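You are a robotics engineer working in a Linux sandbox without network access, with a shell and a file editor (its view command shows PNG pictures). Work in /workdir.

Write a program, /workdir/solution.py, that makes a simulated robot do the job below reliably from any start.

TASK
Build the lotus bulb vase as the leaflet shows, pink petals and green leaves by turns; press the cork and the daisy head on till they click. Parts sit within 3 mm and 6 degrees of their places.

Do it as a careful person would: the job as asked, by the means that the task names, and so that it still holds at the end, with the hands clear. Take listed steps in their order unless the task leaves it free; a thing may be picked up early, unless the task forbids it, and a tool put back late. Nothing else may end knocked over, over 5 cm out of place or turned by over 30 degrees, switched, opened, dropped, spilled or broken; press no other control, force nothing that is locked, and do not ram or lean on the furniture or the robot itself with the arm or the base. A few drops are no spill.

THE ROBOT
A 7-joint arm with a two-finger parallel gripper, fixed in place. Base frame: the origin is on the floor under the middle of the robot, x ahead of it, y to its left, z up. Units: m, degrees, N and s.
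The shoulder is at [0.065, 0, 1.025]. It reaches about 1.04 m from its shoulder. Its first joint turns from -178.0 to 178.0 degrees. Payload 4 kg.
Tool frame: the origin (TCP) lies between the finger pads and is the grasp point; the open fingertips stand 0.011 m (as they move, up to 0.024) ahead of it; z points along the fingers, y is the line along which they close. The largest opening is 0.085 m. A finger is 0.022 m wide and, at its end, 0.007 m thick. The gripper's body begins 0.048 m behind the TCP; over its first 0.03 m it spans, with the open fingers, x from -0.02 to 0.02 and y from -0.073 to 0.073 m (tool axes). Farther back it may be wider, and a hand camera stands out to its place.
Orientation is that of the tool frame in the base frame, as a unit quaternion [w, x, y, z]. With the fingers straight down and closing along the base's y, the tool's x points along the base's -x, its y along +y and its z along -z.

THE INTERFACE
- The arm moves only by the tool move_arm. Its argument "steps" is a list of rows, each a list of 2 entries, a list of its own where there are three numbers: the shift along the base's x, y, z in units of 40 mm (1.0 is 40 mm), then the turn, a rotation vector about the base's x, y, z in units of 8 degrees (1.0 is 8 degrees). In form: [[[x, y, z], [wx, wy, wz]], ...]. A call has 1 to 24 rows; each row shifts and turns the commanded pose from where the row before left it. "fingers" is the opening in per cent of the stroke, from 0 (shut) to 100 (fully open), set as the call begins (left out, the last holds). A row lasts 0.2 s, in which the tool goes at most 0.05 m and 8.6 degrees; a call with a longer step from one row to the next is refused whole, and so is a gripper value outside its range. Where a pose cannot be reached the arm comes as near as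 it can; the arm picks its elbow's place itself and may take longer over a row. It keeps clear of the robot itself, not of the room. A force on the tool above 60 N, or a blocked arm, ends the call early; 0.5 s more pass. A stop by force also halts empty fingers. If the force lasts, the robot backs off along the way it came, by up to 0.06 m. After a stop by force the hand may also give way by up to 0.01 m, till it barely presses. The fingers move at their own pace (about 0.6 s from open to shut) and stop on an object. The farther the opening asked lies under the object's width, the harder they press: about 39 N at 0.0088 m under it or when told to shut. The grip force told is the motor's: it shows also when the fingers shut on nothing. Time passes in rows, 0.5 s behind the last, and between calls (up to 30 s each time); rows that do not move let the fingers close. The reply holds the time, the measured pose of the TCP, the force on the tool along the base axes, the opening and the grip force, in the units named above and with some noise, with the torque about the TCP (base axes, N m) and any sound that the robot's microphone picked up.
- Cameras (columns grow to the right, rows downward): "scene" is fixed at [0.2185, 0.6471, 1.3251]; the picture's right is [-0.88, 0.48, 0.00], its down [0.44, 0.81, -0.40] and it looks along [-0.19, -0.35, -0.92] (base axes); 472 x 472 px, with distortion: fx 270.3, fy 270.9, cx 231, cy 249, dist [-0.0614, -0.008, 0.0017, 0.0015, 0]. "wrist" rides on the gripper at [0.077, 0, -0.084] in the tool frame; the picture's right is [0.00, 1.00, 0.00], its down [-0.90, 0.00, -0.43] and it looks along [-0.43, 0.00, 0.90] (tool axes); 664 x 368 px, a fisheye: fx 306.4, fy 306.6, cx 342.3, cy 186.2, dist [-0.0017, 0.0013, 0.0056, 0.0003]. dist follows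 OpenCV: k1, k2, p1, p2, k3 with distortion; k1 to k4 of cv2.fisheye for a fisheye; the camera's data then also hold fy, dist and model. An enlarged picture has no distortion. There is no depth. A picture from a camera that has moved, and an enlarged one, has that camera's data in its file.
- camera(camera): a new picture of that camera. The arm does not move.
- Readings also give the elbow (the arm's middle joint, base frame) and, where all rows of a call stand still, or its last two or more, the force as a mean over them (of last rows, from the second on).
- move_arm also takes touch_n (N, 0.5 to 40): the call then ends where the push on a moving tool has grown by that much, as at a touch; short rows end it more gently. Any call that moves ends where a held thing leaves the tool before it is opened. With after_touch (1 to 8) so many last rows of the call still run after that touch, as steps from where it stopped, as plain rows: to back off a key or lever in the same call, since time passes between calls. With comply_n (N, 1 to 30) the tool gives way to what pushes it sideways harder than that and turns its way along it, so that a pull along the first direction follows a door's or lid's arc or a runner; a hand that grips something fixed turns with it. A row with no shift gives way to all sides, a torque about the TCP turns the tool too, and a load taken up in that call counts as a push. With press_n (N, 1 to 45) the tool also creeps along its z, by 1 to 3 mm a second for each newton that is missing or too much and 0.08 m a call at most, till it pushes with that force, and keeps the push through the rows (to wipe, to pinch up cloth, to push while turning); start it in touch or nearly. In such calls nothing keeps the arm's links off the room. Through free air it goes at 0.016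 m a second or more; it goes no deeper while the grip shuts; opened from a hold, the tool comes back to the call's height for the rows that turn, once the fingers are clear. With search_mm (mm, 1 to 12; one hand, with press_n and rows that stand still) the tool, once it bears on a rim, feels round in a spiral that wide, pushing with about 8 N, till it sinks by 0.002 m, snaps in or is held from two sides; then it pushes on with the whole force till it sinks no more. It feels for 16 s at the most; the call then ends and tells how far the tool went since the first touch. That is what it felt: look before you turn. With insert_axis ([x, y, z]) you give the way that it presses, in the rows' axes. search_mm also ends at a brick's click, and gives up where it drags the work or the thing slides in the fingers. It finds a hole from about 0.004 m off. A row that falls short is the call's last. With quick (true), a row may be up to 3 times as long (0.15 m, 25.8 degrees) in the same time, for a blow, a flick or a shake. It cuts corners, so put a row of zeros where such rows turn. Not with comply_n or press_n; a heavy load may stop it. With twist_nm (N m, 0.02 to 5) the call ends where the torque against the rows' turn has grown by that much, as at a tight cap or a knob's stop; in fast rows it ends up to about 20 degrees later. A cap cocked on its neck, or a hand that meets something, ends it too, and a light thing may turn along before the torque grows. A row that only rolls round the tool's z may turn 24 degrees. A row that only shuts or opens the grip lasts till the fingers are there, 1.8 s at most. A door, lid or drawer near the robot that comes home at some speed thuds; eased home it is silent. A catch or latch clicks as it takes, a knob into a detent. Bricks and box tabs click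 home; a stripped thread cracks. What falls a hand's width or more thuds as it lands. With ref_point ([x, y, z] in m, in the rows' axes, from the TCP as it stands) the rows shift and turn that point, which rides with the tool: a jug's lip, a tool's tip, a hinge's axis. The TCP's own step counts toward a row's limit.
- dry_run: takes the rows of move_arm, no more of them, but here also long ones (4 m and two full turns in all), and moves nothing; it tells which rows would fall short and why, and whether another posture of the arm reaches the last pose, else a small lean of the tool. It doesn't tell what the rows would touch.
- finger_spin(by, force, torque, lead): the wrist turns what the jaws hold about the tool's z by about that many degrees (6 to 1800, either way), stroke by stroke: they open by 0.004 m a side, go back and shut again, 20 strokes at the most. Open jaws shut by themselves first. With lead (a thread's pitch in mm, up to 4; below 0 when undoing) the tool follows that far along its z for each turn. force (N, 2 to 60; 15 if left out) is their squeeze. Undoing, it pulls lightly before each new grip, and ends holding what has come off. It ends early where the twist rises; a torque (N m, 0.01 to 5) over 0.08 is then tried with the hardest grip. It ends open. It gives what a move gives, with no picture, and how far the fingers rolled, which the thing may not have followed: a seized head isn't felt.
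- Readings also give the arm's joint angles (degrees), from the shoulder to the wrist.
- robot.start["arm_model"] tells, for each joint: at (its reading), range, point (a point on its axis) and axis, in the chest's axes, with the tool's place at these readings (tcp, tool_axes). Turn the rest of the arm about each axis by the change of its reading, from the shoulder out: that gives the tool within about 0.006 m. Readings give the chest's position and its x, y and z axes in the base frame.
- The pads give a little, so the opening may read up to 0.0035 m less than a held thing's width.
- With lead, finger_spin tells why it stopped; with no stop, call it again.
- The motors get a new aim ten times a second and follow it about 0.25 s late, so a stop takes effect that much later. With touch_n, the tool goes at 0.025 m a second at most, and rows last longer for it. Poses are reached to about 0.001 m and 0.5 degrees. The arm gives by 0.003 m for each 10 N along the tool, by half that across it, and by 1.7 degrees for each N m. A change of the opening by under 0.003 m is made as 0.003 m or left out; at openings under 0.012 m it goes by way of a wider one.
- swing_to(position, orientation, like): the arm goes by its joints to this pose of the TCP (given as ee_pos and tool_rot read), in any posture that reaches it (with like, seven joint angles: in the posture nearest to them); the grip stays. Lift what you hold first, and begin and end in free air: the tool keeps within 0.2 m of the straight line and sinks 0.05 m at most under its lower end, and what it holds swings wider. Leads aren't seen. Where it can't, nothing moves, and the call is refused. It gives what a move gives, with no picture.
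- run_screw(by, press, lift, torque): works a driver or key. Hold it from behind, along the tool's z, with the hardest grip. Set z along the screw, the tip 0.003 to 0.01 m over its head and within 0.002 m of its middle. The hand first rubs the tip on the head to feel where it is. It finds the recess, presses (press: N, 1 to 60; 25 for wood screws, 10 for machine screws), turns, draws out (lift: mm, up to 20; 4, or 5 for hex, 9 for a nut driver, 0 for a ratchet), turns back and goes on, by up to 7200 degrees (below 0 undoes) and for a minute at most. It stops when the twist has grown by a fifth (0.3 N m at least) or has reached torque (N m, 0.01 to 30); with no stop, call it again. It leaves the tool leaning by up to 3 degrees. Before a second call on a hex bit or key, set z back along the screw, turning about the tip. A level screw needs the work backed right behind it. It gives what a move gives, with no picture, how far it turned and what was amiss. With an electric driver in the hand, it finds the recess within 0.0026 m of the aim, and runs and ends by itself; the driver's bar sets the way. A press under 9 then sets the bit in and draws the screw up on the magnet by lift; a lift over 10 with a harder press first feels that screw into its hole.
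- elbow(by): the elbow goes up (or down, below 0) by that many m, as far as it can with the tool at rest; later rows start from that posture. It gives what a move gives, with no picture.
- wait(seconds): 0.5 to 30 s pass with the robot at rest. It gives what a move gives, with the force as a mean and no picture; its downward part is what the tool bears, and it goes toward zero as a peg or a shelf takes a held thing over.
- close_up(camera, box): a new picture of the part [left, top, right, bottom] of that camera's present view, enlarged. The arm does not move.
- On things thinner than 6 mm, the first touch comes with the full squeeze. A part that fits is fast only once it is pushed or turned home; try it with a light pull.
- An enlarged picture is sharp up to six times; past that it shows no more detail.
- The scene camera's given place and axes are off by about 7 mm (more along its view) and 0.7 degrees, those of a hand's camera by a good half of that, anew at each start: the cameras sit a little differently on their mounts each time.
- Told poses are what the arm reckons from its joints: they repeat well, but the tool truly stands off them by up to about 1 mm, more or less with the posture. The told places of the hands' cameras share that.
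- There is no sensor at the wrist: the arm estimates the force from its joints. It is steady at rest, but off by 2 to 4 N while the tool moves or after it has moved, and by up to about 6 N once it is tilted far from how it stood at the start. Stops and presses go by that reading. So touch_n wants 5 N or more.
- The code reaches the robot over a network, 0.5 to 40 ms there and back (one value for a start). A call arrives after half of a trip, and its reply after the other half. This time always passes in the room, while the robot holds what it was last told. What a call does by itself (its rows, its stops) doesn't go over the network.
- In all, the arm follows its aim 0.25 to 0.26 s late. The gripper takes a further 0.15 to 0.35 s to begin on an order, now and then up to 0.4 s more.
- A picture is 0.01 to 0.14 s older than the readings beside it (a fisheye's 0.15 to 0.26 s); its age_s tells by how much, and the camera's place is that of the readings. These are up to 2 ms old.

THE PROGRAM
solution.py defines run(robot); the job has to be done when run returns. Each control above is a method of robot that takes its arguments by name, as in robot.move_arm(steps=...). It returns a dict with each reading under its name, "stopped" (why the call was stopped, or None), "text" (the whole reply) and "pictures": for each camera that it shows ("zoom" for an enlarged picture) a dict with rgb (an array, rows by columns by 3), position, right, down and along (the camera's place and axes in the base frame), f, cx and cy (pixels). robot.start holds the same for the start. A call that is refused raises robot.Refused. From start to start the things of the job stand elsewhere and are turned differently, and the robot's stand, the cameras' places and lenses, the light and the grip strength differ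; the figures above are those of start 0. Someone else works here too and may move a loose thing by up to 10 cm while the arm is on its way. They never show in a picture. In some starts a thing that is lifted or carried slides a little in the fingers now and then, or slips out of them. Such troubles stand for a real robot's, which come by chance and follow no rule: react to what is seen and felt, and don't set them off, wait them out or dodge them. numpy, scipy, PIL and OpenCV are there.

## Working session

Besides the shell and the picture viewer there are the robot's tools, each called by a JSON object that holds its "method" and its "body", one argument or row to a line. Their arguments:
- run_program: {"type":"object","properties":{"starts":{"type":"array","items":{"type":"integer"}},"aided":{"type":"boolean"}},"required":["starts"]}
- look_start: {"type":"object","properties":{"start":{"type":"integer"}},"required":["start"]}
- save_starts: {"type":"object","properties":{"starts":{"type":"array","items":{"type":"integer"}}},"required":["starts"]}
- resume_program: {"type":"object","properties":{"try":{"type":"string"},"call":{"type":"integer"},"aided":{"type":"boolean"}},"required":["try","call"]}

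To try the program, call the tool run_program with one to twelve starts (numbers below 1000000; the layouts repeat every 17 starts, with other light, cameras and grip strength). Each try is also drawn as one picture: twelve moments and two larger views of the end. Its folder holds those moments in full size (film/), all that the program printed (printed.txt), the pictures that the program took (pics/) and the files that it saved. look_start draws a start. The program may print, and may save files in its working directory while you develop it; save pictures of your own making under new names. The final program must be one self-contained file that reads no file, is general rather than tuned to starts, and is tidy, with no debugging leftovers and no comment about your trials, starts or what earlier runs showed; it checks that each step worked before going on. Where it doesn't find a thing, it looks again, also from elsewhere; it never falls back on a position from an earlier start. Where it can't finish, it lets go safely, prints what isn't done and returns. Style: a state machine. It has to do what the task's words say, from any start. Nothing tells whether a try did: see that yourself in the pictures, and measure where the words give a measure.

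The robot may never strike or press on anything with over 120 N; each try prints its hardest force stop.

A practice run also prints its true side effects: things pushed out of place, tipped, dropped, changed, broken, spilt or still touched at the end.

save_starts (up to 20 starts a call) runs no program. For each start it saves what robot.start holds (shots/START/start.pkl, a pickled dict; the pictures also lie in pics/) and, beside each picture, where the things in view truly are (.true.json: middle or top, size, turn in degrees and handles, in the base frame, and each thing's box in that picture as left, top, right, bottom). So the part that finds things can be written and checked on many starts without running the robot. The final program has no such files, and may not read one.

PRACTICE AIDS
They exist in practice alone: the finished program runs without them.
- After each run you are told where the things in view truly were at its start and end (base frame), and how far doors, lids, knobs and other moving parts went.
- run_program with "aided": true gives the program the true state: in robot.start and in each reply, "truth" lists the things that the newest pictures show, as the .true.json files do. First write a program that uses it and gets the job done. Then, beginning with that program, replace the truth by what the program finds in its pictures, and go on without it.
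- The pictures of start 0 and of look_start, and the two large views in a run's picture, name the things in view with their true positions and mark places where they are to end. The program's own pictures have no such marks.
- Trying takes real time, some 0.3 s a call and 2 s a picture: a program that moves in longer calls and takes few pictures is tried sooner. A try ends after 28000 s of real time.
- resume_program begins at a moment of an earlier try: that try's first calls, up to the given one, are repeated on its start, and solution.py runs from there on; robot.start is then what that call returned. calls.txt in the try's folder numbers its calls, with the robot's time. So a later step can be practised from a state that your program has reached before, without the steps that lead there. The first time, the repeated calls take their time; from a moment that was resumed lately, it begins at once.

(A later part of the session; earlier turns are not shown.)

```bash
cd /workdir && cat src/40_shapes.py src/50_scene.py
```

```text
# ------------------------------------------------------------------------------------ shapes
# Sizes are written in mm.  Every shape stands on its own z axis.

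Grip = namedtuple("Grip", "hand width opening cost")

# Colours, as ranges of log(red / green), log(green / blue) and log(green), measured against the disc's white.
PINK = ((0.33, 1.1), (-0.4, 0.04), (-1.8, 0.1))
LEAF_GREEN = ((-0.85, 0.07), (0.9, 3.0), (-1.8, 0.0))
STEM_GREEN = ((-2.5, -0.6), (0.6, 3.0), (-1.8, 0.2))
YELLOW = ((0.08, 0.32), (1.0, 3.5), (-0.9, 0.5))
TAN = ((0.245, 0.44), (0.45, 1.3), (-1.6, 0.1))
SALMON = ((0.18, 0.55), (-0.08, 0.16), (-0.75, 0.5))
WHITE = ((-0.1, 0.09), (-0.12, 0.15), (-1.0, 0.6))
BLACK = ((-1.5, 1.5), (-1.5, 1.5), (-5.0, -1.7))
PALE_WOOD = ((0.06, 0.32), (0.18, 0.6), (-0.8, 0.5))


def pinkness(rgb):
    return (0.5 * (rgb[..., 0] + rgb[..., 2]) - rgb[..., 1]) / (rgb.mean(-1) + 10)


def greenness(rgb):
    return (rgb[..., 1] - 0.7 * rgb[..., 0] - 0.3 * rgb[..., 2]) / (rgb.mean(-1) + 10)


def darkness(rgb):
    return -np.log(rgb.mean(-1) + 20)


def line(a, b, outward, spacing):
    count = max(1, int(length(b - a) / spacing))
    share = (np.arange(count)[:, None] + 0.5) / count
    return a + share * (b - a), np.tile(unit(b - a), (count, 1)), np.tile(outward, (count, 1))


def circle(radius, height, spacing):
    outward = heading(np.linspace(0, 360, max(12, int(2 * np.pi * radius / spacing)), endpoint=False))
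    return radius * outward + height * UP, np.cross(UP, outward), outward


def polygon(corners, spacing):
    """The sides of a level polygon whose corners run anticlockwise."""
    return [line(a, b, unit(np.cross(b - a, UP)), spacing) for a, b in zip(corners, np.roll(corners, -1, 0))]


def joined(pieces):
    return [np.concatenate(column) for column in zip(*pieces)]


def core(radius, *heights):
    """Points in and round the axis, for a shape's marks."""
    return MM * np.concatenate([np.r_[[height * UP], radius * heading(np.arange(0, 360, 60)) + height * UP]
                                for height in heights])


def beads(points, radius):
    return np.c_[points, np.full(len(points), radius)]


def prism(corners):
    """The planes (normal, offset) that bound everything under a level polygon."""
    normals = unit(np.cross(np.roll(corners, -1, 0) - corners, UP))
    return np.r_[np.c_[normals, -(normals * corners).sum(1)], [[0, 0, 1, -corners[0, 2]]]]


class Shape:
    """What a thing looks like, what room it takes and how it may be held.

    `outline(eye)` gives the edge points seen from a place, their tangents, and directions out of the shape.
    `balls` and `solids` fill it, `turns` leave it the same to the fingers, and `rests` are the ways in which it
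    may lie about: its tilt, its turn about its own axis, and how deep it stands in a holder.  `marks` are sets of
    points inside it with the colour that shows there; it is noticed by a `patch` of the first colour
    (inner radius, outer radius, and the least share of it that has this colour).
    """
    tint, marks, patch = None, (), None
    balls, solids = np.zeros((0, 4)), ()
    turns, spins = np.arange(360), [0]
    grips, rests = (), ()

    def marks_from(self, eye):
        return self.marks

    def above(self, sunk):
        """The shape as it shows when it stands this deep in a holder."""
        return self

    def middle(self, pose):
        return place(pose, 0.5 * (self.balls[:, :3].min(0) + self.balls[:, :3].max(0)))

    def extent(self):
        return (length(self.balls[:, :3] - self.middle(frame())) + self.balls[:, 3]).max()

    def twin(self, pose, like):
        """Of the poses that differ from `pose` only by one of the shape's turns, the nearest to `like`."""
        twins = pose @ np.array([yawed(angle) for angle in self.turns])
        return twins[(twins[:, :3, :3] * like[:3, :3]).sum((1, 2)).argmax()]

    def allow(self, height, width, depths, pitches, asides=(0,), side=0, cost=0.0):
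        """Adds the grips across `width` at this height for which the hand clears the shape."""
        for depth, pitch, aside in product(depths, pitches, asides):
            rotation = turn(UP, side) @ turn([0, 1, 0], pitch) @ hand_turn(0)
            hand = hand_at(rotation, height * MM * UP, fingertip(width * MM) - depth * MM, aside * MM)
            gaps = box_gaps(place_balls(inverse(hand), self.balls), width * MM)
            if gaps[:, :2].min() > -0.6 * MM and gaps[:, 2:].min() > -0.1 * MM:
                end_on = max(1 - between(origin(hand @ NOMINAL_MOUNT), UP) / 20, 0)
                awkward = (pitch / 45) ** 2 + 0.5 * (1 - depth / max(depths)) + abs(aside) / 10 + 2 * end_on
                self.grips += (Grip(hand, width * MM, (width + 14) * MM, cost + awkward),)


class Lathe(Shape):
    """A turned shape, given by (radius, height) from the foot up; `rims` are circles that show as edges."""

    def __init__(self, profile, rims, rests, marks, patch):
        self.profile, self.rests, self.marks, self.patch = np.array(profile) * MM, rests, marks, patch
        self.rims = joined([circle(radius * MM, height * MM, 1.2 * MM) for radius, height in rims])
        corners = np.r_[[[0, self.profile[0, 1]]], self.profile, [[0, self.profile[-1, 1]]]]
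        corners = np.insert(corners, 1, 0, axis=1)
        skin = joined([line(a, b, unit(np.cross([0, 1, 0], b - a)), MM) for a, b in zip(corners, corners[1:])])
        self.flanks = [column[np.abs(skin[2][:, 0]) > 0.1] for column in skin]
        middles = np.arange(corners[0, 2] + 2 * MM, corners[-1, 2] - MM, 3 * MM)[:, None] * UP
        inner = np.c_[middles, length(middles[:, None] - skin[0]).min(1)]
        outer = [(r, z) for r, z in rims if (r, z) in profile]
        self.balls = np.concatenate([inner] + [beads(circle((r - 0.5) * MM, np.clip(z, 0.5, profile[-1][1] - 0.5) * MM,
                                                           4 * MM)[0], 0.5 * MM) for r, z in outer])

    def hides(self, points, eye):
        path = points[:, None] + unit(eye - points)[:, None] * MM * np.geomspace(0.6, 90, 40)[:, None]
        radius = np.interp(path[..., 2], self.profile[:, 1] + 1e-9 * np.arange(len(self.profile)), self.profile[:, 0], 0, 0)
        return (length(path[..., :2]) < radius - 0.08 * MM).any(1)

    def pieces(self, eye):
        points, tangents, normals = self.flanks
        cosine = ((normals * points).sum(1) - normals[:, 2] * eye[2]) / (normals[:, 0] * length(eye[:2]) + 1e-12)
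        edge = np.abs(cosine) < 1
        pieces = [self.rims]
        for sign in (-1, 1):
            outward = heading(azimuth(eye) + sign * np.degrees(np.arccos(cosine[edge])))
            columns = [column[edge, :1] * outward + column[edge, 2:] * UP for column in self.flanks]
            kept = np.unique(np.cumsum(length(np.diff(columns[0], axis=0, prepend=0))) // MM, return_index=True)[1]
            pieces.append([column[kept] for column in columns])
        return pieces

    def outline(self, eye):
        columns = joined(self.pieces(eye))
        shown = ~self.hides(columns[0], eye)
        return [column[shown] for column in columns]


class Daisy(Lathe):
    """A hub and a boss, with eight flat petals between them."""
    RADIUS, UNDERSIDE, TOP = 28 * MM, 8.9 * MM, 10.4 * MM
    spins = np.arange(0, 45, 5)

    def __init__(self):
        super().__init__([(7, 0), (7, 10.4), (8.5, 10.4), (8.5, 18.5), (5, 22)], [(7, 0), (8.5, 18.5), (5, 22)],
                         [(0, 0, 0), (27, 22.5, 0), (153, 22.5, 0), (180, 0, 0)],
                         [(WHITE, MM * (21 * heading(np.arange(0, 360, 45)) + 10 * UP)), (YELLOW, core(4, 20))], (14, 26, 0.3))
        side = [(15, 5.5), (19, 7.5), (24.5, 6.75), (28, 3)]
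        corners = np.array([(x, -y, 0) for x, y in side] + [(x, y, 0) for x, y in side[::-1]]) * MM
        petals = [place(yawed(45 * k), corners) for k in range(8)]
        self.petals = joined([piece for petal in petals for piece in polygon(petal, 1.6 * MM)[:-1]])
        middle = 0.5 * (self.UNDERSIDE + self.TOP)
        self.balls = np.concatenate([self.balls] + [beads(circle(r * MM, middle, 4 * MM)[0], 0.75 * MM)
                                                    for r in (12, 17, 22, 27.2)])

    def marks_from(self, eye):
        return self.marks if eye[2] > self.TOP else [self.marks[0], (STEM_GREEN, core(4, 2))]

    def pieces(self, eye):
        points, tangents, outwards = self.petals
        return super().pieces(eye) + [(points + UP * (self.TOP if eye[2] > self.TOP else self.UNDERSIDE), tangents, outwards)]

    def hides(self, points, eye):
        share = (0.5 * (self.UNDERSIDE + self.TOP) - points[:, 2]) / (eye[2] - points[:, 2])
        crossing = points + share[:, None] * (eye - points)
        return super().hides(points, eye) | (share > 0) & (length(crossing[:, :2]) < self.RADIUS)


class Ring(Shape):
    """Pearls with spacers between them; the origin is the ring's middle."""
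    rests, spins = [(0, 0, 0)], np.arange(0, 25, 4)

    def __init__(self, radius, pearl, count):
        self.radius, self.pearl = radius * MM, pearl * MM
        self.balls = beads(self.radius * heading(np.linspace(0, 360, 2 * count, endpoint=False)), self.pearl)
        self.marks, self.patch = [(WHITE, self.balls[::2, :3])], (radius - pearl, radius + pearl, 0.35)

    def outline(self, eye):
        middles = self.balls[::2, :3]
        sight = unit(eye - middles)
        tangent = np.cross(UP, middles)
        across = unit(np.cross(tangent, sight))
        beside = np.cross(sight, across)
        pieces = []
        for angle in np.radians(np.add.outer([0, 180], [-30, -15, 0, 15, 30]).ravel()):
            outward = np.cos(angle) * across + np.sin(angle) * beside
            pieces.append((middles + self.pearl * outward, np.cross(sight, outward), outward))
        return joined(pieces)


class Stick(Shape):
    """A petal or leaf: x across its width, y through its thickness, z from its foot to its tip."""
    turns, spins = np.array([0, 180]), np.arange(0, 180, 10)
    rests, patch = [(0, 0, 10), (3, 90, 10), (90, 90, 0)], (0, 16, 0.08)

    def __init__(self, size, tint, colour, sunk=0):
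        self.tint = tint
        self.above = lru_cache(None)(lambda sunk: Stick(size, tint, colour, sunk))
        self.marks = [(colour, MM * np.array(list(product((-5, 0, 5), [0], np.linspace(16, size - 14, 6)))))]
        side = [(9, sunk), (9, size - 32), (7.8, size - 21), (5.5, size - 10.5)]
        corners = side + [(0, size)] + [(-x, z) for x, z in side[::-1]]
        self.corners = np.array([(x, 0, z) for x, z in corners]) * MM
        self.balls = np.array([(share * (np.interp(z, [z for _, z in corners[:5]], [x for x, _ in corners[:5]]) - 1), 0, z, 1)
                               for z in np.linspace(1, size - 2, size // 5) for share in (-1, 0, 1)]) * MM

    def outline(self, eye):
        front = np.array([0, np.sign(eye[1]) * MM, 0])
        pieces = []
        for a, b in zip(self.corners, np.roll(self.corners, -1, 0)):
            outward = unit(np.cross([0, 1, 0], b - a))
            face = -front if outward @ (eye - a) > 0 else front
            pieces.append(line(a + face, b + face, outward, 0.6 * MM if a[2] == b[2] else 1.5 * MM))
        return joined(pieces)


class Disc(Shape):
    """The slotted disc; its origin is the middle of its top face, with a slot on its x axis."""
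    RADIUS, THICKNESS, HUB, SLOT_RADIUS, SLOT_DEPTH, SLANT = 75 * MM, 20 * MM, 8 * MM, 50 * MM, 14.3 * MM, 20.0
    tint = staticmethod(darkness)

    def __init__(self, slots=range(8)):
        pieces = []
        for slot in slots:
            out, beside = heading(45.0 * slot), heading(45.0 * slot + 90)
            middle, half_width, half_length = 50.02 * MM * out, 1.32 * MM, 9.33 * MM
            for sign in (-1, 1):
                side, end = middle + sign * half_width * out, middle + sign * half_length * beside
                pieces.append(line(side - 8.5 * MM * beside, side + 8.5 * MM * beside, sign * out, 1.5 * MM))
                pieces.append(line(end - 0.6 * MM * out, end + 0.6 * MM * out, sign * beside, 0.39 * MM))
        self.edges = joined(pieces)
        self.solids = [prism(circle(self.RADIUS, 0, 1)[0]), prism(circle(18 * MM, self.HUB, 1)[0])]

    def outline(self, eye):
        return self.edges

    @classmethod
    def seat(cls, slot):
        """A stick's pose at the bottom of a slot; its y axis points outwards."""
        out = heading(45.0 * slot)
        axis = tipped(45.0 * slot, cls.SLANT)
        across = np.cross(out, UP)
        return along(frame(np.stack([across, np.cross(axis, across), axis], 1), cls.SLOT_RADIUS * out), -cls.SLOT_DEPTH)


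class Board(Shape):
    """A board with its holders, each given as x and y of its middle, its sizes along them, and its top."""
    SIZE, THICKNESS, HOLDER = (240, 260), 8, 19

    def __init__(self, holders):
        slabs = [np.array([(x + i * a / 2, y + j * b / 2, top) for i, j in ((-1, -1), (1, -1), (1, 1), (-1, 1))]) * MM
                 for x, y, a, b, top in [(0, 0, *self.SIZE, self.THICKNESS)] + holders]
        self.solids = [prism(slab) for slab in slabs]
        self.edges = joined([piece for slab in slabs for piece in polygon(slab, 4 * MM)])

    def outline(self, eye):
        return self.edges


class Leaflet(Shape):
    """The leaflet's A-frame; its origin is the middle of the printed face's lower edge, and y points behind."""
    WIDTH, DEPTH, HEIGHT, MARGIN = 0.42, 0.193, 0.265, 0.008

    def __init__(self):
        foot, ridge = np.array([self.WIDTH / 2, 0, 0]), np.array([0, self.DEPTH / 2, self.HEIGHT])
        front, back = unit(np.cross(foot, ridge)), unit(np.cross(foot, ridge)) * [1, -1, 1]
        planes = np.array([[*front, 0], [*back, -back @ ridge], [1, 0, 0, -foot[0]], [-1, 0, 0, -foot[0]], [*UP, -ridge[2]]])
        self.solids = [planes - [0, 0, 0, self.MARGIN]]
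        self.edges = joined([line(-foot, foot, -ridge, 5 * MM), line(foot, foot + ridge, foot, 3 * MM),
                             line(-foot, ridge - foot, -foot, 3 * MM)])

    def outline(self, eye):
        return self.edges


PITCHES = np.arange(-70, 71, 10)
GLOBE = [(30 * np.cos(a), 41.5 + 30 * np.sin(a)) for a in np.radians(np.arange(-55, 41, 0.5))]

BULB = Lathe([(11, 0), (12, 1.5), (12, 10), (17, 10), (17, 12), (15, 12), (15, 15.5)] + GLOBE +
             [(19, 69), (16.2, 76), (14.4, 83), (13.4, 88), (12.9, 91), (12.9, 108.4), (12.2, 110)],
             [(11, 0), (17, 10), (12.2, 110), (9.8, 110)], [(0, 0, 0), (0, 0, 10), (105, 0, 0)],
             [(SALMON, core(20, 32, 51)), (BLACK, core(5, 102))], (0, 31, 0.15))
BULB.allow(100, 26, [8], [-20, -10, 0, 10, 20])
BULB.allow(41.5, 60, [8, 13], PITCHES, cost=0.5)

CORK = Lathe([(8, 0), (9.4, 2.5), (9.4, 10), (13.5, 10), (13.5, 20.8), (12.5, 22)],
             [(8, 0), (13.5, 10), (12.5, 22), (3.5, 22)], [(0, 0, 0), (67, 0, 0), (90, 0, 0), (180, 0, 0)],
             [(TAN, np.r_[core(6, 4), core(10, 13, 19)])], (0, 12, 0.4))
CORK.allow(16, 27, [3, 4.5], PITCHES)
CORK.allow(16, 27, [3, 4.5], 180 + PITCHES)

STEM = Lathe([(2, 0), (2, 33), (4, 33), (6.5, 36.8), (6.5, 47), (4, 50), (2, 50), (2, 67), (3, 67), (4.5, 70), (2, 70), (2, 78)],
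             [(2, 0), (6.5, 47), (4.5, 70), (2, 78)], [(0, 0, 12), (83, 0, 0), (95, 0, 0)],
             [(STEM_GREEN, np.r_[core(4, 39, 45), core(0.5, 22, 62)])], (0, 8, 0.35))
STEM.tint = greenness
STEM.allow(42, 13, [3, 7], PITCHES, asides=(-6, 0, 6))

DAISY = Daisy()
DAISY.allow(15, 17, [2, 3.2], [-10, 0, 10])

LARGE_RING, SMALL_RING = Ring(23.5, 3.8, 15), Ring(18.5, 3.0, 14)
LARGE_RING.allow(0, 54.6, [3.0], [0])
SMALL_RING.allow(0, 43, [2.2, 4], [0])

PETAL, LEAF = Stick(88, pinkness, PINK), Stick(66, greenness, LEAF_GREEN)
PETAL.allow(50, 18, [6], np.arange(-40, 41, 10), side=90)
LEAF.allow(28, 18, [6], np.arange(-40, 41, 10), side=90)

PETAL_BOARD = Board([(0, 0, 200, 130, 18)])
TRIMMINGS_BOARD = Board([(0, 70, 220, 70, 20)] + [(x, -45, 6, 60, 15) for x in (-76.7, -53.3, -4.2, 14.2)])


# ------------------------------------------------------------------------------------- scene

class Thing:
    """Something on the table; `pose` is None while its place is unknown."""

    def __init__(self, name, shape):
        self.name, self.shape, self.pose, self.last = name, shape, None, None

    def balls(self):
        return place_balls(self.pose, self.shape.balls)

    def solids(self):
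        return [planes @ inverse(self.pose) for planes in self.shape.solids]


def depth_in(planes, points):
    """How far points are outside a convex solid; below zero they are inside it."""
    return (points @ planes[:, :3].T + planes[:, 3]).max(-1)


class Scene:
    """The table and everything known to be on it."""
    NEAR = 0.02

    def __init__(self):
        self.table = None
        self.disc, self.leaflet = Thing("disc", Disc()), Thing("leaflet", Leaflet())
        self.boards = [Thing("petal board", PETAL_BOARD), Thing("trimmings board", TRIMMINGS_BOARD)]
        self.parts = [Thing(name, shape) for name, shape in
                      [("large ring", LARGE_RING), ("bulb", BULB), ("small ring", SMALL_RING), ("cork", CORK)] +
                      4 * [("petal", PETAL)] + 4 * [("leaf", LEAF)] + [("stem", STEM), ("daisy", DAISY)]]

    def known(self, skip=()):
        return [thing for thing in [self.disc, self.leaflet] + self.boards + self.parts
                if thing.pose is not None and thing not in skip]

    def floor(self, points):
        """The height of the table, board, holder or disc under each point."""
        height = np.full(points.shape[:-1], self.table)
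        for thing in self.known([self.leaflet]):
            for planes in thing.solids():
                over = depth_in(planes[:-1], points) < 0
                height = np.where(over, np.maximum(height, -planes[-1, 3]), height)
        return height

    def dropped(self, shape, pose, sunk=0.0):
        """The pose moved up or down until the shape rests on what is under it."""
        balls = place_balls(pose, shape.balls)
        return shifted(pose, UP * ((self.floor(balls[:, :3]) + balls[:, 3] - balls[:, 2]).max() - sunk))

    def screen(self, *skip):
        """A test for which points the other things hide from an eye."""
        balls = np.concatenate([thing.balls() for thing in self.known(skip)] + [np.zeros((0, 4))])
        balls[:, 3] = np.maximum(balls[:, 3] + 0.5 * MM, 3 * MM)
        solids = [planes for thing in self.known(skip + (self.leaflet,)) for planes in thing.solids()]

        def hidden(points, eye):
            sight, middles = unit(points - eye), balls[:, :3] - eye
            ahead = sight @ middles.T
            crossed = (middles ** 2).sum(1) - ahead ** 2 < balls[:, 3] ** 2
            behind = (crossed & (ahead > 0) & (ahead < length(points - eye)[:, None] + balls[:, 3] - 2 * MM)).any(1)
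            for planes, back in product(solids, (0, 5 * MM, 12 * MM)):
                behind |= depth_in(planes, points - back * sight) < -0.5 * MM
            return behind
        return hidden

    def claims(self, path, part):
        """Whether a line of sight ends on the leaflet, on the bulb or on another part of the same kind."""
        for thing in self.known([part]):
            if thing is self.leaflet and depth_in(thing.solids()[0], path).min() < -Leaflet.MARGIN:
                return True
            if thing.shape in (BULB, part.shape):
                balls = thing.balls()
                if (length(path[:, None] - balls[:, :3]) - np.maximum(balls[:, 3], 4 * MM)).min() < 0:
                    return True
        return False

    def gaps(self, hands, opening, skip=(), load=np.zeros((0, 4))):
        """For each hand pose, the gap from the hand and its load to the table and to each thing."""
        body = np.r_[beads(hand_dots(opening), 0), load]
        points = body[:, :3] @ hands[:, :3, :3].transpose(0, 2, 1) + origin(hands)[:, None]
        radii = np.broadcast_to(body[:, 3], points.shape[:2])
        columns = [(points[..., 2] - radii).min(1) - self.table]
        for thing in self.known(skip):
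            nearest = np.full(len(hands), self.NEAR)
            for planes in thing.solids():
                low = points[..., 2] - radii < self.NEAR - planes[-1, 3]
                np.minimum.at(nearest, np.nonzero(low)[0], depth_in(planes, points[low]) - radii[low])
            if len(thing.shape.balls):
                nearest = np.minimum(nearest, self.ball_gaps(thing.balls(), hands, opening, load))
            columns.append(nearest)
        return np.stack(columns, 1)

    def ball_gaps(self, balls, hands, opening, load):
        middle = balls[:, :3].mean(0)
        balls = np.r_[[[*middle, (length(balls[:, :3] - middle) + balls[:, 3]).max()]], balls]
        local = np.concatenate([(balls[:, :3] - origin(hands)[:, None]) @ hands[:, :3, :3],
                                np.broadcast_to(balls[:, 3:], (len(hands), len(balls), 1))], 2)

        def gaps(some):
            nearest = box_gaps(some, opening).min(-1)
            if len(load):
                nearest = np.minimum(nearest, (length(some[..., None, :3] - load[:, :3]) - load[:, 3]).min(-1) - some[..., 3])
            return nearest

        nearest = np.full(len(hands), self.NEAR)
        close = np.nonzero(gaps(local[:, 0]) < self.NEAR)[0]
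        for start in range(0, len(close), 100):
            nearest[close[start:start + 100]] = gaps(local[close[start:start + 100], 1:]).min(1)
        return nearest
```

```bash
cd /workdir && cat src/55_finder.py src/60_planner.py
```

```text
# ------------------------------------------------------------------------------------ finding

Sighting = namedtuple("Sighting", "merit pose")


def likeness(rgb, white, colour):
    """From 0 to 1, how well each pixel lies in a colour's ranges."""
    red, green, blue = np.moveaxis(np.log((rgb + 6) / (white + 6)), -1, 0)
    margins = [np.minimum(value - low, high - value) / softness
               for value, (low, high), softness in zip((red - green, green - blue, green), colour, (0.04, 0.06, 0.2))]
    return np.clip(0.5 + np.min(margins, 0), 0, 1).astype(np.float32)


class Map:
    """Pictures laid out on a level plane, seen from above; rows run along the base's y."""

    def __init__(self, shots, middle, half, step):
        self.step = step
        offsets = np.arange(-half, half, step)
        self.points = middle + np.stack([*np.meshgrid(offsets, offsets), np.zeros((len(offsets),) * 2)], -1)
        weights, total = 1e-6, 0.0
        for shot in shots:
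            pixels = shot.project(self.points)
            weight = shot.sample(pixels, shot.unhidden()) * (0.3 / length(self.points - shot.eye)) ** 6
            weights, total = weights + weight, total + weight[..., None] * shot.sample(pixels)
        self.seen = (weights > 2e-6).astype(np.float32)
        self.rgb = (total / weights[..., None]).astype(np.float32)

    def stencil(self, half):
        offsets = np.arange(-int(half / self.step), int(half / self.step) + 1) * self.step
        return np.stack([*np.meshgrid(offsets, offsets), np.zeros((len(offsets),) * 2)], -1)

    @staticmethod
    def mean(image, weights):
        return cv2.filter2D(image, -1, (weights / np.abs(weights).sum()).astype(np.float32), borderType=cv2.BORDER_CONSTANT)

    def best_stamp(self, image, patches, yaws, allowed=1.0):
        """Where a set of rectangles (x0, x1, y0, y1, sign) matches an image best."""
        signed, best = (2 * image - 1) * self.seen, Sighting(-np.inf, None)
        stencil = self.stencil(np.abs(patches)[:, :4].max() * 1.45)
        for yaw in yaws:
            x, y, _ = np.moveaxis(stencil @ turn(UP, yaw), -1, 0)
            inside = [(x > x0) & (x < x1) & (y > y0) & (y < y1) for x0, x1, y0, y1, _ in patches]
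            merit = allowed * self.mean(signed, sum(patch[4] * mask / mask.sum() for patch, mask in zip(patches, inside)))
            if merit.max() > best.merit:
                best = Sighting(merit.max(), yawed(yaw, self.points.reshape(-1, 3)[merit.argmax()]))
        return best


def spot_disc(shot, middle, half, heights):
    """The place that looks most like eight dark slots on an even face."""
    best = Sighting(0.0, None)
    for height in heights:
        above = Map([shot], np.r_[middle[:2], height], half, 2 * MM)
        dark, stencil = darkness(above.rgb), above.stencil(Disc.RADIUS)
        off = np.abs(length(stencil) - Disc.SLOT_RADIUS)
        ring, face = np.exp(-0.5 * (off / (1.5 * MM)) ** 2), (off > 6 * MM) & (off < 20 * MM)
        wave = [above.mean(dark, ring * part(np.radians(8 * azimuth(stencil)))) for part in (np.cos, np.sin)]
        rough = np.sqrt(np.maximum(above.mean(dark ** 2, face) - above.mean(dark, face) ** 2, 0))
        merit = np.hypot(*wave) / (rough + 0.1) * (above.mean(above.seen, face) > 0.9)
        at = np.unravel_index(merit.argmax(), merit.shape)
        if merit[at] > best.merit:
            best = Sighting(merit[at], yawed(np.degrees(np.arctan2(wave[1][at], wave[0][at])) / 8, above.points[at]))
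    return best


def spot_boards(shots, scene, white):
    above = Map(shots, origin(scene.disc.pose) + (Board.THICKNESS * MM - Disc.THICKNESS) * UP, 0.6, 4 * MM)
    wood, allowed = likeness(above.rgb, white, PALE_WOOD), 1.0
    patches = [(-0.12, 0.12, -0.12, 0.12, 4), (-0.15, -0.13, -0.12, 0.12, -1), (0.13, 0.15, -0.12, 0.12, -1),
               (-0.12, 0.12, -0.15, -0.13, -1), (-0.12, 0.12, 0.13, 0.15, -1)]
    found = []
    for _ in scene.boards:
        rough = above.best_stamp(wood, patches, range(0, 90, 3), allowed).pose
        allowed = allowed * (length(above.points - origin(rough)) > 0.22)
        guesses = [shifted(rough @ yawed(yaw), -Board.THICKNESS * MM * UP) for yaw in range(0, 360, 90)]
        found.append([max((fit(board.shape, guess, shots, (8, 8, 0.1, 0.01, 0.01, 3), reaches=(12, 8, 4, 2, 1))[::-1]
                           for guess in guesses), key=first) for board in scene.boards])
    straight, crossed = (found[0][0], found[1][1]), (found[1][0], found[0][1])
    return [Sighting(*result) for result in max(straight, crossed, key=lambda pair: pair[0][0] + pair[1][0])]


def spot_leaflet(shots, scene, white, shoulder):
    """The leaflet stands behind the disc and faces the robot."""
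    middle = origin(scene.disc.pose) - Disc.THICKNESS * UP
    above = Map(shots, middle, 0.6, 4 * MM)
    away, half = azimuth(middle - shoulder), Leaflet.WIDTH / 2
    patches = [(-half, half, 0, 0.03, 3), (-half, half, -0.02, 0, -3),
               (-half - 0.03, -half, -0.01, 0.015, -1), (half, half + 0.03, -0.01, 0.015, -1)]
    rough = above.best_stamp(likeness(above.rgb, white, WHITE), patches, away - 90 + np.arange(-45, 46, 2.5),
                             (above.points - middle) @ heading(away) > 0)
    pose, support = fit(scene.leaflet.shape, rough.pose, shots, (10, 10, 0.1, 0.01, 0.01, 2), reaches=(12, 8, 4, 2, 1))
    return Sighting(rough.merit, pose)


class Sketch:
    """A shot reduced to what the search for parts needs: colours, and the directions of its edges."""
    PIXELS_PER_METRE = 2000

    def __init__(self, shot, scene, white, height=None):
        self.shot, self.scene = shot, scene
        self.scale = shot.scale(shot.at_height(shot.size / 2, height or scene.table + 0.025))
        self.shrink = min(1.0, self.PIXELS_PER_METRE / self.scale)
        self.rgb = cv2.resize(shot.image, None, fx=self.shrink, fy=self.shrink, interpolation=cv2.INTER_AREA)
        dx, dy = (cv2.Sobel(np.log(self.rgb + 25), -1, *order) / 8 for order in ((1, 0), (0, 1)))
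        tensor = np.stack([(dx * dx - dy * dy).sum(2), (2 * dx * dy).sum(2), (dx * dx + dy * dy).sum(2)], -1)
        self.grain = cv2.GaussianBlur(tensor[..., :2] / (tensor[..., 2:] + 0.002), (0, 0), 1.3)
        self.colour = lru_cache(None)(lambda colour: likeness(self.rgb, white, colour))

    def read(self, image, pixels):
        return self.shot.sample((pixels + 0.5) * self.shrink - 0.5, image)

    def seeds(self, shape):
        """Pixels round which the shape's first colour gathers, as a ring or as a patch."""
        inner, outer, share = shape.patch
        distance = length(np.moveaxis(np.mgrid[-75:76, -75:76], 0, -1)) / (self.shrink * self.scale * MM)
        colour = self.colour(shape.marks[0][0])
        gathered = Map.mean(colour, (distance >= inner) * (distance < outer) * (1 - 0.5 * (distance / outer) ** 2))
        if inner:
            gathered -= Map.mean(colour, distance < 0.5 * inner)
        spacing = int(2 * max(outer, 12) * MM * self.shrink * self.scale)
        peaks = np.argwhere((gathered == ndimage.maximum_filter(gathered, spacing)) & (gathered > share))
        peaks = peaks[np.argsort(-gathered[tuple(peaks.T)])][:10]
        return (peaks[:, ::-1] + 0.5) / self.shrink - 0.5

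    def merits(self, shape, pose, floor, shifts=np.zeros((1, 2)), screen=None):
        """How well the shape's outline and colours match the picture, for each shift of it in pixels."""
        shot = self.shot
        eye = place(inverse(pose), shot.eye)
        points, tangents, _ = shape.outline(eye)
        points, tangents = place(pose, points), tangents @ pose[:3, :3].T
        some = np.nonzero(points[:, 2] > floor - MM)[0][::1 + len(points) // 80 * (len(shifts) > 1)]
        pixels = shot.project(points[some])
        shown = shot.sample(pixels, shot.unhidden())
        if screen is not None:
            shown = shown * ~screen(points[some], shot.eye)
        tx, ty = unit(shot.project(points[some] + 1e-4 * tangents[some]) - pixels).T
        expected = np.stack([ty * ty - tx * tx, -2 * tx * ty], 1) * shown[:, None]
        edges = np.einsum("spk,pk->s", self.read(self.grain, pixels + shifts[:, None]), expected)
        colours = np.mean([self.read(self.colour(colour), shot.project(place(pose, marks)) + shifts[:, None]).mean(1)
                           for colour, marks in shape.marks_from(eye)], 0)
        return edges / max(shown.sum(), (0.85 if screen is None else 0.25) * len(shown), 1) + 0.3 * colours

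    def posed(self, shape, rotation, pixel, floor, sunk):
        """The shape resting at this level, with the middle of its first marks behind a pixel."""
        balls = place_balls(frame(rotation), shape.balls)
        middle = rotation @ shape.marks[0][1].mean(0)
        height = floor - sunk * MM - (balls[:, 2] - balls[:, 3]).min() + middle[2]
        return frame(rotation, self.shot.at_height(pixel, height) - middle)

    def scan(self, shape, rest, pixel, yaws, reach):
        """The best merit, yaw and pixel for one way of resting."""
        tilt, twist, sunk = rest
        floor = self.scene.table + (Board.HOLDER if sunk else Board.THICKNESS) * MM
        spread = np.arange(-reach, reach + 0.1, 1.2) * MM * self.scale
        shifts, results = np.stack(np.meshgrid(spread, spread), -1).reshape(-1, 2), []
        for yaw in yaws:
            pose = self.posed(shape, resting(yaw, tilt, twist), pixel, floor, sunk)
            merits = self.merits(shape.above(sunk), pose, floor, shifts)
            results.append((merits.max(), yaw, pixel + shifts[merits.argmax()], rest))
        return max(results, key=first)

    def recognise(self, shape, pixel, screen):
        """The resting pose near a seed that explains the picture best."""
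        scans = [self.scan(shape, rest, pixel, np.arange(0, 360, 12) if rest[0] % 180 else shape.spins, 12)
                 for rest in shape.rests]
        sightings = [Sighting(0.0, None)]
        for merit, yaw, at, rest in scans:
            if merit < max(max(scans, key=first)[0] - 0.2, 0.3):
                continue
            _, yaw, at, (tilt, twist, sunk) = self.scan(shape, rest, at, yaw + np.arange(-9, 10, 3), 3.6)
            rotation = resting(yaw, tilt, twist)
            balls = place_balls(self.posed(shape, rotation, at, self.scene.table, 0), shape.balls)
            low = balls[balls[:, 2] - balls[:, 3] < self.scene.table + 4 * MM, :3]
            for floor in np.unique(self.scene.floor(low[:, None] + core(8, 0)).round(4)):
                if sunk and floor < self.scene.table + 16 * MM:
                    continue
                guess, lean = self.posed(shape, rotation, at, floor, sunk), 2.0 if sunk else 0.7
                about = level(guess) if sunk else frame(origin=place(guess, shape.marks[0][1].mean(0)))
                pose, _ = fit(shape.above(sunk), guess, [self.shot], (3, 3, 0.4, lean, lean, 8), about, screen, (3, 2, 1, 0.5))
                sightings.append(Sighting(self.merits(shape.above(sunk), pose, floor)[0], pose))
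        return max(sightings, key=first)

    def sightings(self, part, near=None, within=0.03):
        """Things in the picture that look like this part and are not some other known thing."""
        shot, scene = self.shot, self.scene
        screen, found = scene.screen(part), []
        for pixel in self.seeds(part.shape):
            ray = shot.ray(pixel)
            path = shot.eye + ray * np.linspace(0, (scene.table - shot.eye[2]) / min(ray[2], -0.2), 200)[:, None]
            if (near is None or length(path - near).min() < within) and not scene.claims(path, part):
                found.append(self.recognise(part.shape, pixel, screen))
        return [sighting for sighting in found if sighting.pose is not None]


# ----------------------------------------------------------------------------------- planner

Plan = namedtuple("Plan", "grip hand target release final")


class Planner:
    """Chooses grips, viewpoints and paths that the arm reaches and that keep clear of everything."""
    BACK_OFF, HEADROOM = 0.045, 0.16

    def __init__(self, arm, camera, scene):
        self.arm, self.camera, self.scene = arm, camera, scene
        self.failed = []

    def effort(self, hands, openings, skip=(), margin=8 * MM, least=0.6 * MM):
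        """How awkward each hand pose is; infinite where it is out of reach or touches something."""
        ease = self.arm.ease(hands)
        corners = hand_dots(openings[0])[::3]
        usable = (ease > 0) & ((hands[:, 2, :3] @ corners.T).min(1) + hands[:, 2, 3] > self.scene.table)
        cost = np.full(len(hands), np.inf)
        if usable.any():
            gaps = np.min([self.scene.gaps(hands[usable], opening, skip) for opening in openings], 0)
            cost[usable] = (np.clip(1 - ease[usable] / 20, 0, 1) ** 2 + (np.clip(1 - gaps / margin, 0, 1) ** 2).sum(1) +
                            np.where(gaps.min(1) < least, np.inf, 0))
        for hand in self.failed:
            alike = (length(origin(hands) - origin(hand)) < 0.03) & ((hands[:, :3, :3] * hand[:3, :3]).sum((1, 2)) > 2.85)
            cost += alike
        return cost

    def holds(self, part, pose, skip=()):
        """For each grip of a part at this pose: the least effort, and the hand's pose that has it."""
        turned = np.array([pose @ yawed(angle) for angle in part.shape.turns if angle % 15 == 0])
        costs, poses = [], []
        for grip in part.shape.grips:
            hands = turned @ grip.hand
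            cost = self.effort(hands, (grip.opening, grip.width), (part, *skip))
            cost += np.where(self.arm.ease(hands @ frame(origin=-self.BACK_OFF * UP)) > 0, 0, np.inf)
            cost += np.abs(self.arm.posture(hands)[4] - self.arm.joints[6]) / 1000
            costs.append(cost.min())
            poses.append(hands[cost.argmin()])
        return np.array(costs), poses

    def plan(self, part, seats, spare):
        """How to take a part to one of its seats, or to a resting pose from which it can be taken there.

        The hand may let go `spare` short of the seat.
        """
        own = np.array([grip.cost for grip in part.shape.grips])
        take, hands = self.holds(part, part.pose)
        targets = list(seats)
        costs, releases = map(list, zip(*[self.holds(part, along(seat, spare)) for seat in seats]))
        onward = np.zeros(len(seats))
        if (take + own + costs).min() > (own + costs).min() + 4.5:
            targets += self.resting_poses(part)
            for target in targets[len(seats):]:
                cost, release = self.holds(part, target)
                costs.append(cost)
                releases.append(release)
            onward = np.r_[onward, np.full(len(targets) - len(seats), np.inf)]
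            for _ in range(2):
                finish = (costs + onward[:, None]).min(0)
                onward = np.minimum(onward, 1 + (costs + own + finish).min(1))
        total = take + own + costs + onward[:, None]
        if not np.isfinite(total.min()):
            raise Setback(f"there is no way to take hold of the {part.name}")
        target, grip = np.unravel_index(total.argmin(), total.shape)
        return Plan(part.shape.grips[grip], hands[grip], targets[target], releases[target][grip], target < len(seats))

    def resting_poses(self, part):
        spot = self.free_spot(part)
        return [self.scene.dropped(part.shape, frame(resting(yaw, tilt, twist), spot) @
                                   frame(origin=-part.shape.balls[:, :3].mean(0)))
                for tilt, twist, sunk in part.shape.rests if not sunk for yaw in range(0, 360, 30 if tilt % 180 else 360)]

    def free_spot(self, part):
        """The place on a board that has the most level room round it."""
        grid = np.array(list(product(np.arange(-0.1, 0.101, 0.01), np.arange(-0.11, 0.111, 0.01), [Board.THICKNESS * MM])))
        spots = np.concatenate([place(board.pose, grid) for board in self.scene.boards if board.pose is not None])
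        room = np.zeros(len(spots))
        for radius in np.arange(0.005, 0.06, 0.005):
            floor = self.scene.floor(spots[:, None] + radius * heading(np.arange(0, 360, 15)))
            room[(np.abs(floor - spots[:, 2:]).max(1) < MM) & (room > radius - 0.006)] = radius
        others = np.concatenate([thing.balls() for thing in self.scene.known([part])])
        apart = (length(spots[:, None, :2] - others[:, :2]) - others[:, 3]).min(1)
        reach = length((spots - self.arm.shoulder)[:, :2])
        return spots[np.argmax(3 * np.minimum(room, apart) + np.minimum(apart, 0.1) - 0.2 * np.abs(reach - 0.52))]

    def viewpoint(self, point, distance, slant, avoid=(), skip=()):
        """A hand pose that shows a point from about `slant` degrees off the vertical, and not from where `avoid` are."""
        sight = self.camera.mount[:3, :3] @ turn([1, 0, 0], 12) @ UP
        backs = [UP] + [tipped(towards, lean) for towards in range(0, 360, 45) for lean in (12, 24, 36)]
        rotations = [hand_turn(yaw, back) for yaw in range(0, 360, 30) for back in backs]
        hands = np.array([frame(r, point - r @ (origin(self.camera.mount) + distance * sight)) for r in rotations])
        eyes = origin(hands @ self.camera.mount)
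        cost = self.effort(hands, (STROKE,), margin=0.02, least=0.012) + ((between(eyes - point, UP) - slant) / 15) ** 2
        cost += np.abs(self.arm.posture(hands)[4] - self.arm.joints[6]) / 200 + between(-axis_of(hands), UP) / 60
        for eye in avoid:
            cost += 3 * np.clip(1 - between(eyes - point, eye - point) / (1.5 * slant + 10), 0, 1)
        screen = self.scene.screen(*skip)
        for index in np.argsort(cost)[:40]:
            if np.isfinite(cost[index]) and not screen(point[None], eyes[index])[0]:
                return hands[index]
        raise Setback("there is no place to look from")

    def sweep(self, start, end):
        """Closely spaced hand poses on an arc round the shoulder, with the last joint staying in its range."""
        ends = [origin(pose) - self.arm.shoulder for pose in (start, end)]
        bearings = azimuth(ends[0]) + np.array([0, wrap(azimuth(ends[1]) - azimuth(ends[0]))])
        rolls = [self.arm.posture(pose)[4] for pose in (start, end)]
        yaws = [bearing + roll + wrap(hand_yaw(pose) - bearing - roll) for pose, bearing, roll in zip((start, end), bearings, rolls)]
        count = int(max(gap(start, end)[0] / 0.011, (abs(yaws[1] - yaws[0]) + between(axis_of(start), axis_of(end))) / 2.2)) + 2
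        table = np.array([[length(e[:2]), e[2], bearing, yaw, *-axis_of(pose)]
                          for e, bearing, yaw, pose in zip(ends, bearings, yaws, (start, end))])
        return [frame(hand_turn(row[3], unit(row[4:])), self.arm.shoulder + row[0] * heading(row[2]) + row[1] * UP)
                for row in np.linspace(*table, count)]

    def route(self, start, goal, skip, load):
        """A clear way up, across and down, as a list of legs; a load is kept low and an empty hand high."""
        ends = np.array([start, goal])
        needed = np.minimum(self.scene.gaps(ends, self.arm.opening, skip, load).min(0) - 0.7 * MM, 0.012)
        lowest = self.scene.table + (0 if len(load) or gap(start, goal)[0] < 0.04 else self.HEADROOM)
        for rise, pull in product(np.arange(0, 0.3, 0.025), (0, 0.7)):
            height = max(origin(ends)[:, 2].min(), lowest) + rise
            tops = [shifted(pose, max(height - pose[2, 3], 0) * (UP - pull * unit((origin(pose) - self.arm.shoulder) * [1, 1, 0])))
                    for pose in ends]
            legs = [self.sweep(a, b) for a, b in ((start, tops[0]), tops, (tops[1], goal))]
            poses = np.concatenate(legs)
            if (self.arm.ease(poses).min() > min(self.arm.ease(ends).min(), 0) - 3 and
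                    (self.scene.gaps(poses, self.arm.opening, skip, load) > needed).all()):
                return legs
        return None

    def travel(self, goal, skip=(), load=np.zeros((0, 4))):
        """Takes the hand to a pose through free air, if need be by way of a high, upright one."""
        arm = self.arm
        legs = self.route(arm.aim, goal, skip, load)
        if legs is None:
            bearing = azimuth(origin(arm.aim) + origin(goal) - 2 * arm.shoulder)
            home = frame(hand_turn(bearing), (arm.shoulder + 0.5 * heading(bearing)) * [1, 1, 0] + (self.scene.table + 0.3) * UP)
            halves = self.route(arm.aim, home, skip, load), self.route(home, goal, skip, load)
            legs = halves[0] + halves[1] if all(halves) else None
        arrived = legs is not None and arm.follow([pose for leg in legs for pose in leg[::-3][::-1] if gap(leg[0], pose) > (1e-6, 0.0)] + [goal])
        if arrived:
            arm.raise_elbow()
            if gap(arm.pose, goal)[0] > 3 * MM or gap(arm.pose, goal)[1] > 2:
                arm.follow([goal], step=0.01)
        if not arrived or gap(arm.pose, goal)[0] > 4 * MM or gap(arm.pose, goal)[1] > 3:
            self.failed.append(goal)
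            raise Setback(f"the hand did not get where it should ({arm.stopped or 'no way there'})")
```

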